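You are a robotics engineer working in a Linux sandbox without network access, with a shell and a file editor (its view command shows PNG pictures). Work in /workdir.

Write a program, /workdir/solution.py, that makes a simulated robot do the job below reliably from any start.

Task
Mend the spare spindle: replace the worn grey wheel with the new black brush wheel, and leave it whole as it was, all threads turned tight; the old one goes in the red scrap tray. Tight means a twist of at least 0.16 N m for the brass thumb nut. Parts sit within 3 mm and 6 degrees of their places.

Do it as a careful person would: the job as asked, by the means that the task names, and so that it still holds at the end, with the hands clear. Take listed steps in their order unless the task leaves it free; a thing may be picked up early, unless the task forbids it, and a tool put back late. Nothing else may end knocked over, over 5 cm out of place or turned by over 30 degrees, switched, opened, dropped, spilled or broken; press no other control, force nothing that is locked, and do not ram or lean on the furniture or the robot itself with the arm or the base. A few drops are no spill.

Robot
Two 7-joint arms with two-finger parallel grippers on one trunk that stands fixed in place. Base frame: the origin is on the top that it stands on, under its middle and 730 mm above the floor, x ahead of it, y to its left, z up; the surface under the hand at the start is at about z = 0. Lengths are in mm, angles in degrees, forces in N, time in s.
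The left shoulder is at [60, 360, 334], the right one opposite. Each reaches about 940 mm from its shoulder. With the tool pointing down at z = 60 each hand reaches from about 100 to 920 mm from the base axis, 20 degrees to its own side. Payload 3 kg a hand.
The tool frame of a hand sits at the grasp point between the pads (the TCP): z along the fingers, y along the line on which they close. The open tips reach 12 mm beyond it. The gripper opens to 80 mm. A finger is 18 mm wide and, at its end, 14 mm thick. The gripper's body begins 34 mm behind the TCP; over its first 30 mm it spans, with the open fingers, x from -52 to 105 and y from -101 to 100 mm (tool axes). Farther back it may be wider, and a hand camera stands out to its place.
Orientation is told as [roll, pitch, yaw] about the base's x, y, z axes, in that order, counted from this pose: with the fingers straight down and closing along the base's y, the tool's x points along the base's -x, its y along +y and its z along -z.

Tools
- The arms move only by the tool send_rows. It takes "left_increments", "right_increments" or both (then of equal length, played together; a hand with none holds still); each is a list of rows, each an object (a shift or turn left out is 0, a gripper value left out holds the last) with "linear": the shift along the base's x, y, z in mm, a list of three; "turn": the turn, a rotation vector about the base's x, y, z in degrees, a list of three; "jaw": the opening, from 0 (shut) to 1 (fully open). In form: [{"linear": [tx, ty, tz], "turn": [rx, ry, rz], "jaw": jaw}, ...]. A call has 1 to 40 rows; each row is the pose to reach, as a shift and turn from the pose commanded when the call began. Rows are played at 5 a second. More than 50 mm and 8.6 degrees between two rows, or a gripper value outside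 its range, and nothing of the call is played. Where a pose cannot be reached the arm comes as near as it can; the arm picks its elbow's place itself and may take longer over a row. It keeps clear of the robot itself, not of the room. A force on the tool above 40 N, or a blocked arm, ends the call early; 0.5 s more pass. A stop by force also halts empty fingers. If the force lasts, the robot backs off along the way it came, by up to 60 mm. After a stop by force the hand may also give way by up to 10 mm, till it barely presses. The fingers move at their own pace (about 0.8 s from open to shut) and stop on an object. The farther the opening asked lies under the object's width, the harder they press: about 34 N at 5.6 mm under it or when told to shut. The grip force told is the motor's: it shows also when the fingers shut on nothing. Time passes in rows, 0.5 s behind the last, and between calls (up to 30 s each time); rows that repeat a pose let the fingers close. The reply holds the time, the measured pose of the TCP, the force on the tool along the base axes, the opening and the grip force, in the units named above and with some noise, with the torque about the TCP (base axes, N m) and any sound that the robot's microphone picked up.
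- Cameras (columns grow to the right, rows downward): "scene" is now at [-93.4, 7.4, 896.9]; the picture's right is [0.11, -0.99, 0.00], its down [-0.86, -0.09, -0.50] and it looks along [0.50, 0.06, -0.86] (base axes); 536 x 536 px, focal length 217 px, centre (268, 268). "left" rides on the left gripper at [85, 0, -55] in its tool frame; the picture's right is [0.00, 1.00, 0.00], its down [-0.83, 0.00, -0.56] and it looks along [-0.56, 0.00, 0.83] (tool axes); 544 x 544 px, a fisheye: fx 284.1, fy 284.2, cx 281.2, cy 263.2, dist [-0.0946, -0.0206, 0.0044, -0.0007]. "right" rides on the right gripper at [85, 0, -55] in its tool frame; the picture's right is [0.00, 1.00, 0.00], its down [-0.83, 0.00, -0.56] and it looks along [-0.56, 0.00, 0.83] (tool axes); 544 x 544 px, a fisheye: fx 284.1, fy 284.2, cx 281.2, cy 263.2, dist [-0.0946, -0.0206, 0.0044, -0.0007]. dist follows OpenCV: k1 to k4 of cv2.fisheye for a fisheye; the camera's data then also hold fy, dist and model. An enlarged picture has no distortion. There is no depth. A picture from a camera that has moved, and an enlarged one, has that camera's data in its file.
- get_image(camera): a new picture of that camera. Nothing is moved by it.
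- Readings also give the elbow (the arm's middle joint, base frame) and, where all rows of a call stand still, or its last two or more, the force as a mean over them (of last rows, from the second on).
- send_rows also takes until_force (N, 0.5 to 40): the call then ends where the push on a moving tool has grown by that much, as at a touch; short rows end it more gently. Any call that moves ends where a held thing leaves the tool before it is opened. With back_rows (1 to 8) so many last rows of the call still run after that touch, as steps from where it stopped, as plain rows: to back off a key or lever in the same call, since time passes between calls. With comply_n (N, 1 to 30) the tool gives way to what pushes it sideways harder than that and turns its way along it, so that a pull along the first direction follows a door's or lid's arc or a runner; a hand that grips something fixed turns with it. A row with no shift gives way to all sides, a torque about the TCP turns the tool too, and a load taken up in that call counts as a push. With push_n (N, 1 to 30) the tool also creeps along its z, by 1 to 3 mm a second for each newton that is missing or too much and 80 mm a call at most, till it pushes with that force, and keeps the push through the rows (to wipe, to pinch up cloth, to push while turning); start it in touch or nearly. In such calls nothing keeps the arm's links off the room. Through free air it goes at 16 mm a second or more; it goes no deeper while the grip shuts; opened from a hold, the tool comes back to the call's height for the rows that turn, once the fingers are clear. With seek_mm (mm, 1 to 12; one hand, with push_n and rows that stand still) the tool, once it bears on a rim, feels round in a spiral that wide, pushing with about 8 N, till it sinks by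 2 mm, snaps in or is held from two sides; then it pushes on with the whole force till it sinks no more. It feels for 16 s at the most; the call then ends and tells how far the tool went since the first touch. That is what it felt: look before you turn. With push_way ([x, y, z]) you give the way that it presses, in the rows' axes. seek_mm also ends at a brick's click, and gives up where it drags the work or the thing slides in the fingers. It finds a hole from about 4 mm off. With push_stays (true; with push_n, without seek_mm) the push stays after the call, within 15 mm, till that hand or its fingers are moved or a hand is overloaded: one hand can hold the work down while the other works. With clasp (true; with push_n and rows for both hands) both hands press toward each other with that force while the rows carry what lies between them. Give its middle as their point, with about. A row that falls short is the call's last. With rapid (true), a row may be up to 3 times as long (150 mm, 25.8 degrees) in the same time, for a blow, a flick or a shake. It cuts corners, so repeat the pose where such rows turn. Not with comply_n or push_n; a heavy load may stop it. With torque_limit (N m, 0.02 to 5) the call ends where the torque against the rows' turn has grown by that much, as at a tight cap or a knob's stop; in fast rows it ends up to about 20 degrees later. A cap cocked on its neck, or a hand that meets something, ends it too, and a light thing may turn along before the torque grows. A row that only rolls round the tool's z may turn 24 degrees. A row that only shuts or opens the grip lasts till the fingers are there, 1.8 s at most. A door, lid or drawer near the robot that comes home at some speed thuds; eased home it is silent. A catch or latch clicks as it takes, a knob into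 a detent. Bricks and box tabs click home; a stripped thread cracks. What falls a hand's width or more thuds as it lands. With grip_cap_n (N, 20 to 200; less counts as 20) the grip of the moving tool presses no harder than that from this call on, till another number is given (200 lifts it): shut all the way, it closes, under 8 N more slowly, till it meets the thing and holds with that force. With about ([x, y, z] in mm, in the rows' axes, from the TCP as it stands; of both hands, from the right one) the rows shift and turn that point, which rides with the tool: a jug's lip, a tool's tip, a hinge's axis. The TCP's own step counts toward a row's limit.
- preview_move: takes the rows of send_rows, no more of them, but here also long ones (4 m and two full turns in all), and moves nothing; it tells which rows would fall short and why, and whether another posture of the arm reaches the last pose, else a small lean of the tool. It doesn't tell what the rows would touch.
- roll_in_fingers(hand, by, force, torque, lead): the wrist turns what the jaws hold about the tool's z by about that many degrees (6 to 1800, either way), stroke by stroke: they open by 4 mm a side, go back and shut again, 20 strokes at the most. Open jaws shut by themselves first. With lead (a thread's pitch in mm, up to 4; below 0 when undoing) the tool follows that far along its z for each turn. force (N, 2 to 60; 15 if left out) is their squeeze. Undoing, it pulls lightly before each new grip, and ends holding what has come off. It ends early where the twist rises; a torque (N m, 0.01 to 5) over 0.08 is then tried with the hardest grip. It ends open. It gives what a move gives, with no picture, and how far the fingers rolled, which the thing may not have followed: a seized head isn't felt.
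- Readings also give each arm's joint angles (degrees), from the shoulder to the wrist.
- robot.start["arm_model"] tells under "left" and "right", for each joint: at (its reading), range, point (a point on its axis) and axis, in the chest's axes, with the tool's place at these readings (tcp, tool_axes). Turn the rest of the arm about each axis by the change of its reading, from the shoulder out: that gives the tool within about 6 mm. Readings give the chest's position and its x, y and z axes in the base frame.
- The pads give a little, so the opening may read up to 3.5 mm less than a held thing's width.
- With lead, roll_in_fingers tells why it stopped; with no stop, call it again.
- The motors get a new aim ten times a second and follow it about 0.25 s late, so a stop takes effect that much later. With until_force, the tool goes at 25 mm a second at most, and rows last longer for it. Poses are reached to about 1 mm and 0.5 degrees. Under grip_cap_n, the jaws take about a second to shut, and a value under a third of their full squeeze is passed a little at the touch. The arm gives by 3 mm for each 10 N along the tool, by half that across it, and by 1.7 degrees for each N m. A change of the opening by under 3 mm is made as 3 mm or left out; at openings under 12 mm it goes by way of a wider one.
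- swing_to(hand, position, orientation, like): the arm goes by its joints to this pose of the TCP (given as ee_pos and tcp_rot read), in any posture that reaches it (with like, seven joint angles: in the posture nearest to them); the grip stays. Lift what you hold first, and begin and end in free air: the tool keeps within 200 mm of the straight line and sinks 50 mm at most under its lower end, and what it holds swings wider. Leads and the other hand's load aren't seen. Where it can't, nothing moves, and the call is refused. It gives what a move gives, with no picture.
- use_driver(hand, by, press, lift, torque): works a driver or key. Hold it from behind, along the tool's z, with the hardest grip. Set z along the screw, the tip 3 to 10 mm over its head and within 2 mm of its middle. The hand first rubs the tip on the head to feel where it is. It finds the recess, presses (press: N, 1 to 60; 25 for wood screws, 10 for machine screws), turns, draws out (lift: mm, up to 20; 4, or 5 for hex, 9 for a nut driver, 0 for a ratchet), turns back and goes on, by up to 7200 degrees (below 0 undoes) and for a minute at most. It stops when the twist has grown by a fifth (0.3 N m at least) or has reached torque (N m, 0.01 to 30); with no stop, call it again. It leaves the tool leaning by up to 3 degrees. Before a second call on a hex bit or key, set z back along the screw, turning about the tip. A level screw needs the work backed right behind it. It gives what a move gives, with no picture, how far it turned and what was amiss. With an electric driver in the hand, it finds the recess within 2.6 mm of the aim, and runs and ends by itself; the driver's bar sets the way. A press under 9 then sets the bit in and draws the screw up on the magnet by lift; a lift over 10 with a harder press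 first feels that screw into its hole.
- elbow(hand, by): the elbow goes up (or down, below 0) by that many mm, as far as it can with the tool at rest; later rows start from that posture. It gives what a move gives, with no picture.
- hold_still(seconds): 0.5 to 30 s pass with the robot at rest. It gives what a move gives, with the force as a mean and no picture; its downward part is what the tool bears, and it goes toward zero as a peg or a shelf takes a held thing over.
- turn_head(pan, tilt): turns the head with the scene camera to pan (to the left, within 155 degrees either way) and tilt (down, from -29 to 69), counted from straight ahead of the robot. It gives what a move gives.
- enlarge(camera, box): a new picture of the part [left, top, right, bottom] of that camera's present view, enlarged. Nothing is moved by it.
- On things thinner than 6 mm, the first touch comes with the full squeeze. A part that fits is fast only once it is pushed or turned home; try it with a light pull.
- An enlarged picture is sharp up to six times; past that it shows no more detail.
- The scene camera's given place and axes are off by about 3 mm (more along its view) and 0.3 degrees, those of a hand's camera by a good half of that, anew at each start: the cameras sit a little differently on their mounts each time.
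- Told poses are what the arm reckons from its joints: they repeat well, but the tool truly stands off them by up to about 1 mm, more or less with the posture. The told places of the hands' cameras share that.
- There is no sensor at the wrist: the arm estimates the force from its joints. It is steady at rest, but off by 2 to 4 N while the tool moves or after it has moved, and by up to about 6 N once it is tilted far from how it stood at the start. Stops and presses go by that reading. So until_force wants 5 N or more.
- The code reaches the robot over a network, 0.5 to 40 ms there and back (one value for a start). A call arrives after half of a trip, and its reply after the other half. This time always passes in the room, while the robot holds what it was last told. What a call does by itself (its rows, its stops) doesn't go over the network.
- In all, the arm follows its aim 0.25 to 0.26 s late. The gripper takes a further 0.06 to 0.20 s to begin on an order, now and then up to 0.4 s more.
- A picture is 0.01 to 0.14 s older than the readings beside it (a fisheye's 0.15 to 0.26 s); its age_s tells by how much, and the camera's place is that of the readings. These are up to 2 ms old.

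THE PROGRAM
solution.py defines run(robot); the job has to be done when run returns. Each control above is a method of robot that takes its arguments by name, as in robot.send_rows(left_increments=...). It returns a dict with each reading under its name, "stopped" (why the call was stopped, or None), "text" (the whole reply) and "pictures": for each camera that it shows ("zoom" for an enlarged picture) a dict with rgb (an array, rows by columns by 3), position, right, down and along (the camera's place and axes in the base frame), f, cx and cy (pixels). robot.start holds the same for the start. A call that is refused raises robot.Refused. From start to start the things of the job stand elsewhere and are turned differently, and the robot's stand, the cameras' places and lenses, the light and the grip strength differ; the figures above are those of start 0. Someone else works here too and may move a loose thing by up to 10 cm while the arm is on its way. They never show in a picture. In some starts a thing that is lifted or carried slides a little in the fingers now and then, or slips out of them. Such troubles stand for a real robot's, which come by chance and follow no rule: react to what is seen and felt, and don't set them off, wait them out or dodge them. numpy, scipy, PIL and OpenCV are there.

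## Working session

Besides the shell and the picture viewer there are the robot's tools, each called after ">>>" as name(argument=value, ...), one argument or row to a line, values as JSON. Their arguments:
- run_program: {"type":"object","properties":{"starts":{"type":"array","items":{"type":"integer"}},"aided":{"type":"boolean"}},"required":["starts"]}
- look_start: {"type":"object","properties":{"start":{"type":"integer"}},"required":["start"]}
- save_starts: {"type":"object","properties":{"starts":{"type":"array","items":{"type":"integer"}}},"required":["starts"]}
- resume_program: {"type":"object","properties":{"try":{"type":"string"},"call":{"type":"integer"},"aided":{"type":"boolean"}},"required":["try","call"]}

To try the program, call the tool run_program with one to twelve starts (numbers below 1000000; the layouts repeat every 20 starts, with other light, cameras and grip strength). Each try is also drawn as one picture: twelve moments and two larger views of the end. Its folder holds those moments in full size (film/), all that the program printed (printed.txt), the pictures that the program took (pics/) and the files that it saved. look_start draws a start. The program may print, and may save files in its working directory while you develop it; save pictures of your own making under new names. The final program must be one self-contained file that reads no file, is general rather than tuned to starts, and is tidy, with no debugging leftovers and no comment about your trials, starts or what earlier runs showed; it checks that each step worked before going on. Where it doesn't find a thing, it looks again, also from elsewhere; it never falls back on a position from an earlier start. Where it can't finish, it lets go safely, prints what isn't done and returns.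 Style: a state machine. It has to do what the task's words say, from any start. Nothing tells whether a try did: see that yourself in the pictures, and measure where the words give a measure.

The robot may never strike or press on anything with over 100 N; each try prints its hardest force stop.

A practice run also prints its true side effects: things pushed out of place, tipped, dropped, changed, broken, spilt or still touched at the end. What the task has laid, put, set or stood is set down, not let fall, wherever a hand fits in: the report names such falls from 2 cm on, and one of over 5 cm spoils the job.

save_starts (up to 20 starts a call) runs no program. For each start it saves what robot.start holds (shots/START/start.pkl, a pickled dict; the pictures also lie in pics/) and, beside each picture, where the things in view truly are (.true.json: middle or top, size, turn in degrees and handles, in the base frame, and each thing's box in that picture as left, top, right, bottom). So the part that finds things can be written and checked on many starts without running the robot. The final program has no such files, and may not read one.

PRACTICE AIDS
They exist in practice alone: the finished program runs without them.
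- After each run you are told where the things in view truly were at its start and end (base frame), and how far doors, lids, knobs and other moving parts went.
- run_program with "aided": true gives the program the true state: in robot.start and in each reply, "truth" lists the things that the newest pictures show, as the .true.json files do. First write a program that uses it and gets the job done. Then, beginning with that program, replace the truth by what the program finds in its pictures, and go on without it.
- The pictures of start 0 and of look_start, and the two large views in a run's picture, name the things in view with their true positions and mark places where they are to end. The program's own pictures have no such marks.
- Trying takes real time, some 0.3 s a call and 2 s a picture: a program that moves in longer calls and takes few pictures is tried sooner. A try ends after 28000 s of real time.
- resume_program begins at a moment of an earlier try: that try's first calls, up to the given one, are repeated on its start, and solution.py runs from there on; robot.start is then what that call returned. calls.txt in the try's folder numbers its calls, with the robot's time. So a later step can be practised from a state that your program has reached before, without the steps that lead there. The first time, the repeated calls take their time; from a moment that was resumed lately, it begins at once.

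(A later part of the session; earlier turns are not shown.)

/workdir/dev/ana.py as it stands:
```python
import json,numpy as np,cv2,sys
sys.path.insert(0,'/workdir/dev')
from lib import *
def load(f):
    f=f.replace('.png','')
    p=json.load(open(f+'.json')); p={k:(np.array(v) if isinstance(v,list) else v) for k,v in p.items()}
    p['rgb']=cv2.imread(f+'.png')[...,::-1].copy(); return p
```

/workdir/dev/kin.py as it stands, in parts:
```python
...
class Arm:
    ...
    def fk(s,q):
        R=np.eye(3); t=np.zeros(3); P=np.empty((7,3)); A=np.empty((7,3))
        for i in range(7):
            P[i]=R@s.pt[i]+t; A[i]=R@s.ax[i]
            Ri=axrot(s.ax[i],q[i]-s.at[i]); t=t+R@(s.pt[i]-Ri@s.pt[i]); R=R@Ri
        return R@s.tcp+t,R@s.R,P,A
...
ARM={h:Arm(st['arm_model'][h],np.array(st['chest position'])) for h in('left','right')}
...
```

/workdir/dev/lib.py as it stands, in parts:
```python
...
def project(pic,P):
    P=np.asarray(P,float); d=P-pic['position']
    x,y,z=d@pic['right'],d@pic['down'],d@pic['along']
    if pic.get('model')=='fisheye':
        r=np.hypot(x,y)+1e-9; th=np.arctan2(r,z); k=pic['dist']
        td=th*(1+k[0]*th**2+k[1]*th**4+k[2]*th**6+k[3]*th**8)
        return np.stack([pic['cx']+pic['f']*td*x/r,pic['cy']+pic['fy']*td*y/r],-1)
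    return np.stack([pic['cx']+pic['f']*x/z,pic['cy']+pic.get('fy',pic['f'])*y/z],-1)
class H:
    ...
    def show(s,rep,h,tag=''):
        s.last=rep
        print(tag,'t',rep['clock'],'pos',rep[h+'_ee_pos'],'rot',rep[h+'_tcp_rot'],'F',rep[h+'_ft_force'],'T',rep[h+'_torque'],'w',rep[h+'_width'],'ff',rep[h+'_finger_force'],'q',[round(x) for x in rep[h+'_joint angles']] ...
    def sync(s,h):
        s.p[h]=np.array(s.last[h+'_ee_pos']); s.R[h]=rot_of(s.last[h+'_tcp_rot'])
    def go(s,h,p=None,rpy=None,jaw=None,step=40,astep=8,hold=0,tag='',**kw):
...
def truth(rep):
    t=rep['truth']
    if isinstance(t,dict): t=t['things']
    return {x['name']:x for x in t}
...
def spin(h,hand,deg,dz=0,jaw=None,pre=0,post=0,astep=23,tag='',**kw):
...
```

View /workdir/pics/m.png

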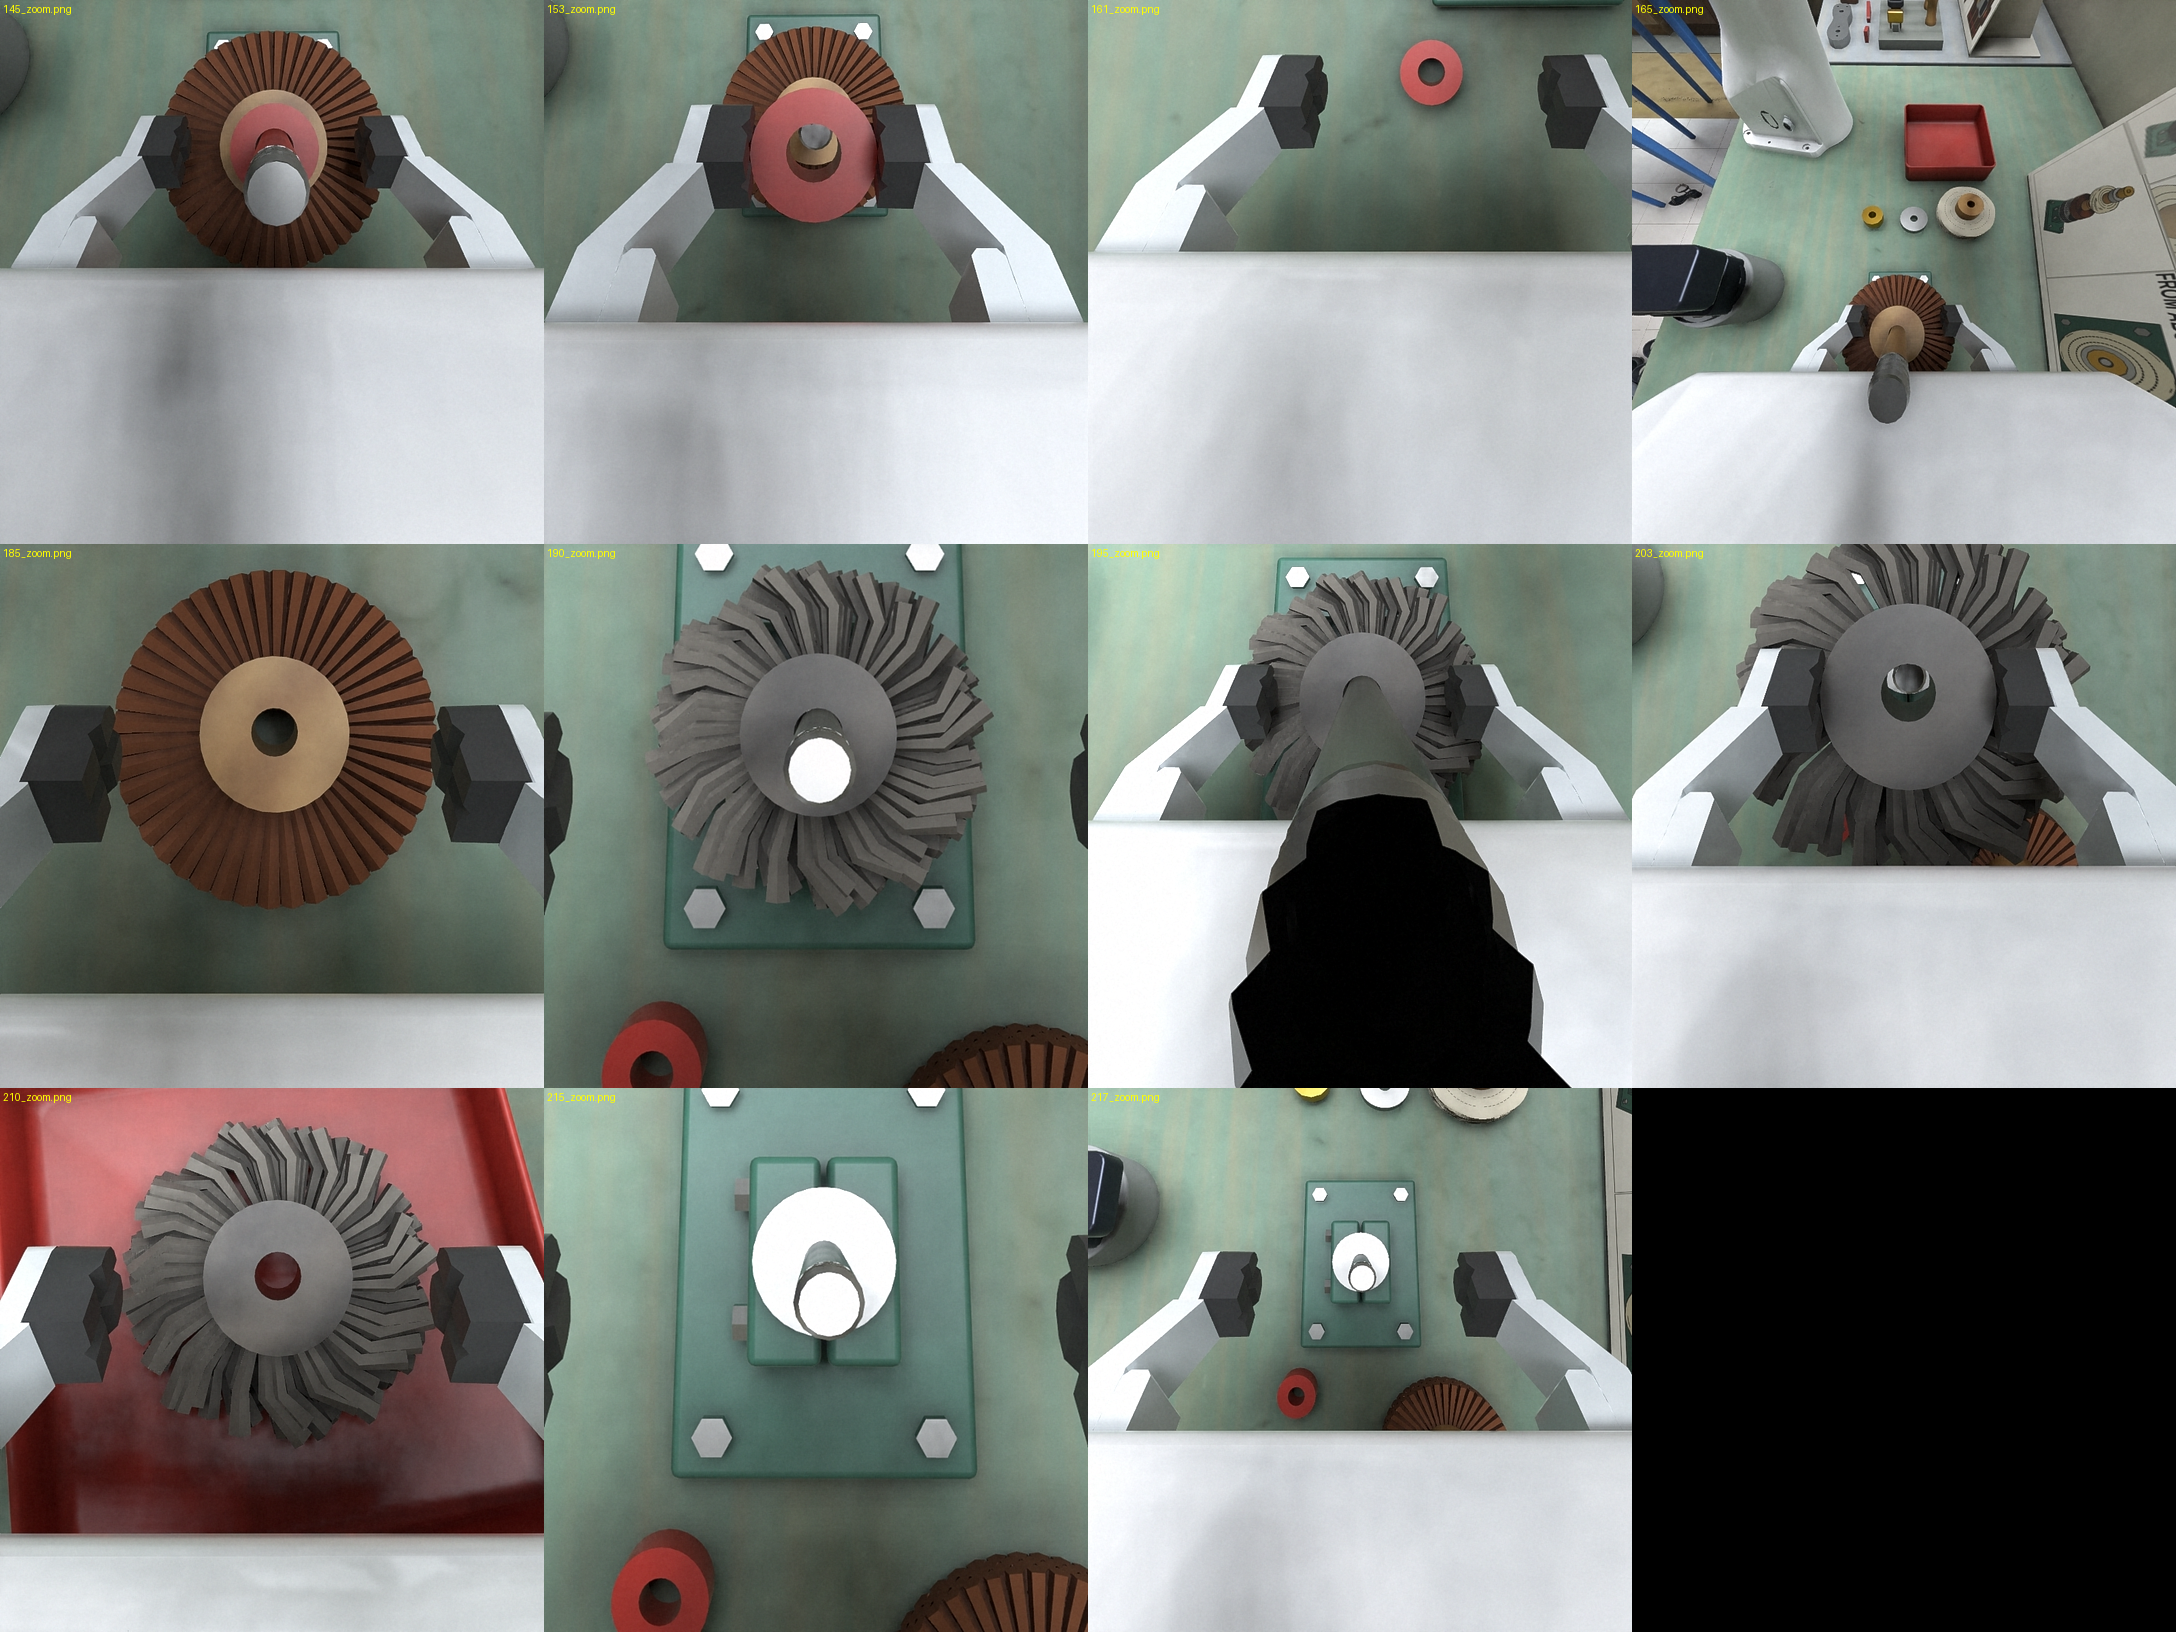

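```bash
cd /workdir; python3 - <<'EOF'
import sys; sys.path.insert(0,'dev')
from kin import *
A=ARM['left']
for q in [[63,19,12,112,-15,96,-11],[33,57,67,85,-41,119,18],[30,94,82,83,-73,125,27],[28,97,92,84,-75,134,31],[28,96,92,84,-74,134,31],[7,80,80,110,-64,120,28],[38,74,78,58,-66,135,5],[40,84,65,58,-68,119,4]]:
    t,R,P,_=A.fk(np.radians(q)); print(q,'elbow',P[3].round(),'wrist',P[5].round(),'j7',P[6].round(),'tcp',t.round())
EOF
python3 - <<'EOF'
import sys; sys.path.insert(0,'/workdir/dev')
from ana import *
import glob
ims=[]
for s in (2,5,6,10):
    p=load(f'/workdir/shots/{s}/pics/000_scene')
    xs=np.arange(800,-250,-2.); ys=np.arange(650,-950,-2.)
    Y,X=np.meshgrid(ys,xs); uv=project(p,np.stack([X,Y,0*X],-1)).astype(np.float32)
    im=cv2.remap(p['rgb'],uv[...,0],uv[...,1],cv2.INTER_CUBIC)
    for x in range(-200,801,100):
        r=int((800-x)/2); cv2.line(im,(0,r),(15,r),(255,255,0)); cv2.putText(im,str(x),(15,r+4),0,0.4,(255,255,0))
    for y in range(-900,651,100):
        c=int((650-y)/2); cv2.line(im,(c,0),(c,15),(255,255,0)); cv2.putText(im,str(y),(c-12,28),0,0.4,(255,255,0))
    for x in range(-200,801,100):
        for y in range(-900,651,100): cv2.circle(im,(int((650-y)/2),int((800-x)/2)),1,(0,0,255),-1)
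    ims.append(im)
cv2.imwrite('/workdir/pics/m.png',np.vstack([np.hstack(ims[:2]),np.hstack(ims[2:])])[...,::-1])
EOF
```

```text
[63, 19, 12, 112, -15, 96, -11] elbow [126. 192. 606.] wrist [ 207. -143.  420.] j7 [ 223. -124.  283.] tcp [224. -50. 216.]
[33, 57, 67, 85, -41, 119, 18] elbow [256. 142. 479.] wrist [ 216. -244.  419.] j7 [ 191. -223.  284.] tcp [ 192. -151.  216.]
[30, 94, 82, 83, -73, 125, 27] elbow [292. 132. 300.] wrist [ 216. -249.  240.] j7 [ 176. -222.  110.] tcp [ 177. -149.   42.]
[28, 97, 92, 84, -75, 134, 31] elbow [299. 140. 298.] wrist [ 232. -247.  296.] j7 [ 187. -220.  168.] tcp [ 187. -147.  100.]
[28, 96, 92, 84, -74, 134, 31] elbow [299. 139. 304.] wrist [ 233. -248.  304.] j7 [ 187. -221.  176.] tcp [ 187. -148.  108.]
[7, 80, 80, 110, -64, 120, 28] elbow [362. 241. 375.] wrist [ 274. -134.  299.] j7 [ 235. -109.  168.] tcp [237. -36. 100.]
[38, 74, 78, 58, -66, 135, 5] elbow [254. 106. 405.] wrist [ 304. -283.  424.] j7 [ 295. -265.  286.] tcp [ 295. -193.  218.]
[40, 84, 65, 58, -68, 119, 4] elbow [256.  98. 332.] wrist [ 309. -280.  242.] j7 [ 303. -263.  105.] tcp [ 304. -190.   36.]
```

View /workdir/pics/m.png

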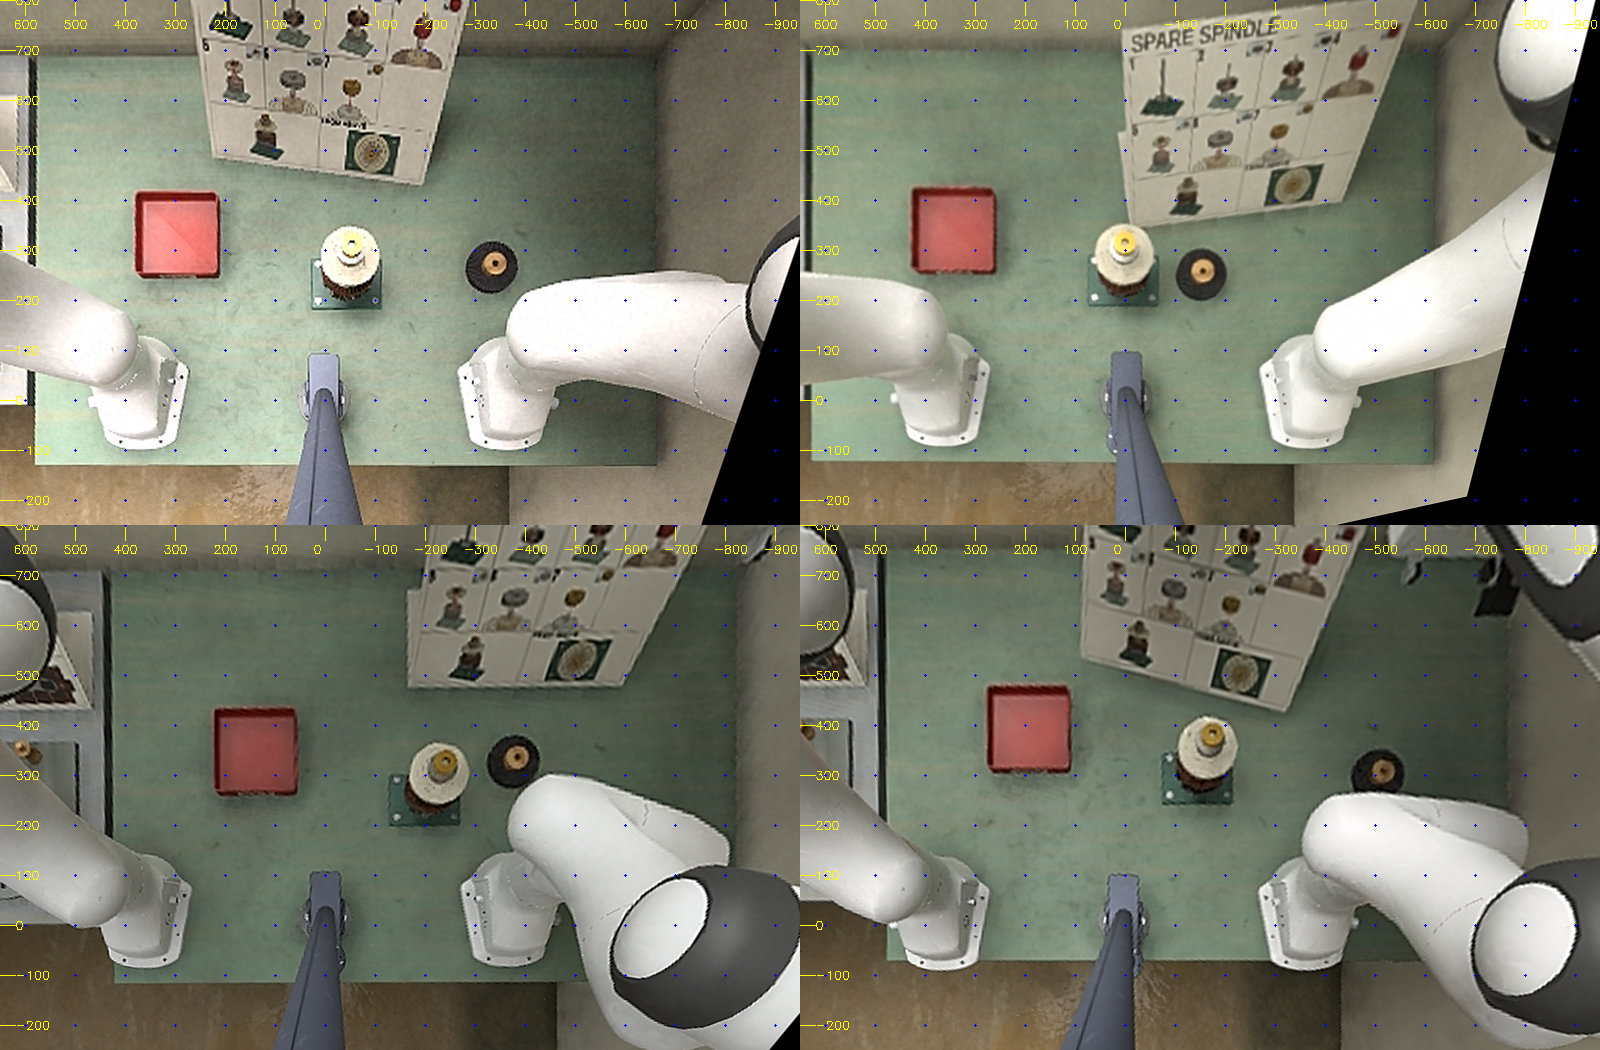

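```bash
cd /workdir; cat runs/009_start2/pics/153_zoom.json; echo; cat > dev/e7.py <<'EOF'
def boxof(pic,pts):
    uv=project(pic,pts); lo,hi=uv.min(0),uv.max(0); c=(lo+hi)/2; half=min((hi-lo).max()/2,pic['rgb'].shape[0]/2-1)
    c=np.clip(c,half,pic['rgb'].shape[0]-half)
    return [int(c[0]-half),int(c[1]-half),int(c[0]+half),int(c[1]+half)]
def run(robot):
    h=H(robot); T=truth(robot.start)
    for hand,y in(('left',400),('right',-400)):
        r=robot.swing_to(hand=hand,position=[430,y,470],orientation=[0,0,0],like=[0,-25,0,125,0,80,0]); h.show(r,hand,'rest'); h.sync(hand)
    r=robot.turn_head(pan=0,tilt=66); print(r['text'][-200:], r['pictures'].keys())
    pic=robot.get_image(camera='scene')['pictures']['scene']
    for y0,y1 in((-60,620),(-680,0)):
        robot.enlarge(camera='scene',box=boxof(pic,[[x,y,0] for x in(40,700) for y in(y0,y1)]))
    sp=np.array(T['brass thumb nut']['centre']); L='left'
    h.go(L,[sp[0],sp[1],330],[0,0,-60])
    for z,d in((235,0),(235,-180),(180,0),(180,180)):
        if d: spin(h,L,d)
        else: h.go(L,[sp[0],sp[1],z],hold=1)
        pic=robot.get_image(camera=L)['pictures'][L]
        robot.enlarge(camera=L,box=boxof(pic,[[sp[0]+a,sp[1]+b,172] for a in(-26,26) for b in(-26,26)]))
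    h.go(L,[sp[0],sp[1],330])
    r=robot.preview_move(left_increments=[{'linear':[-50,-150,-200]},{'linear':[-100,-200,-250]}]); print(r['text']); print(r.keys())
EOF
cat dev/lib.py dev/e7.py > solution.py
```

```text
{"position": [234.7, -29.3, 315.3], "right": [1.0, -0.0057, 0.0005], "down": [-0.0054, -0.9752, -0.2212], "along": [0.0017, 0.2212, -0.9752], "f": 414.2, "cx": 269.2, "cy": -2.8, "age_s": 0.194}
```

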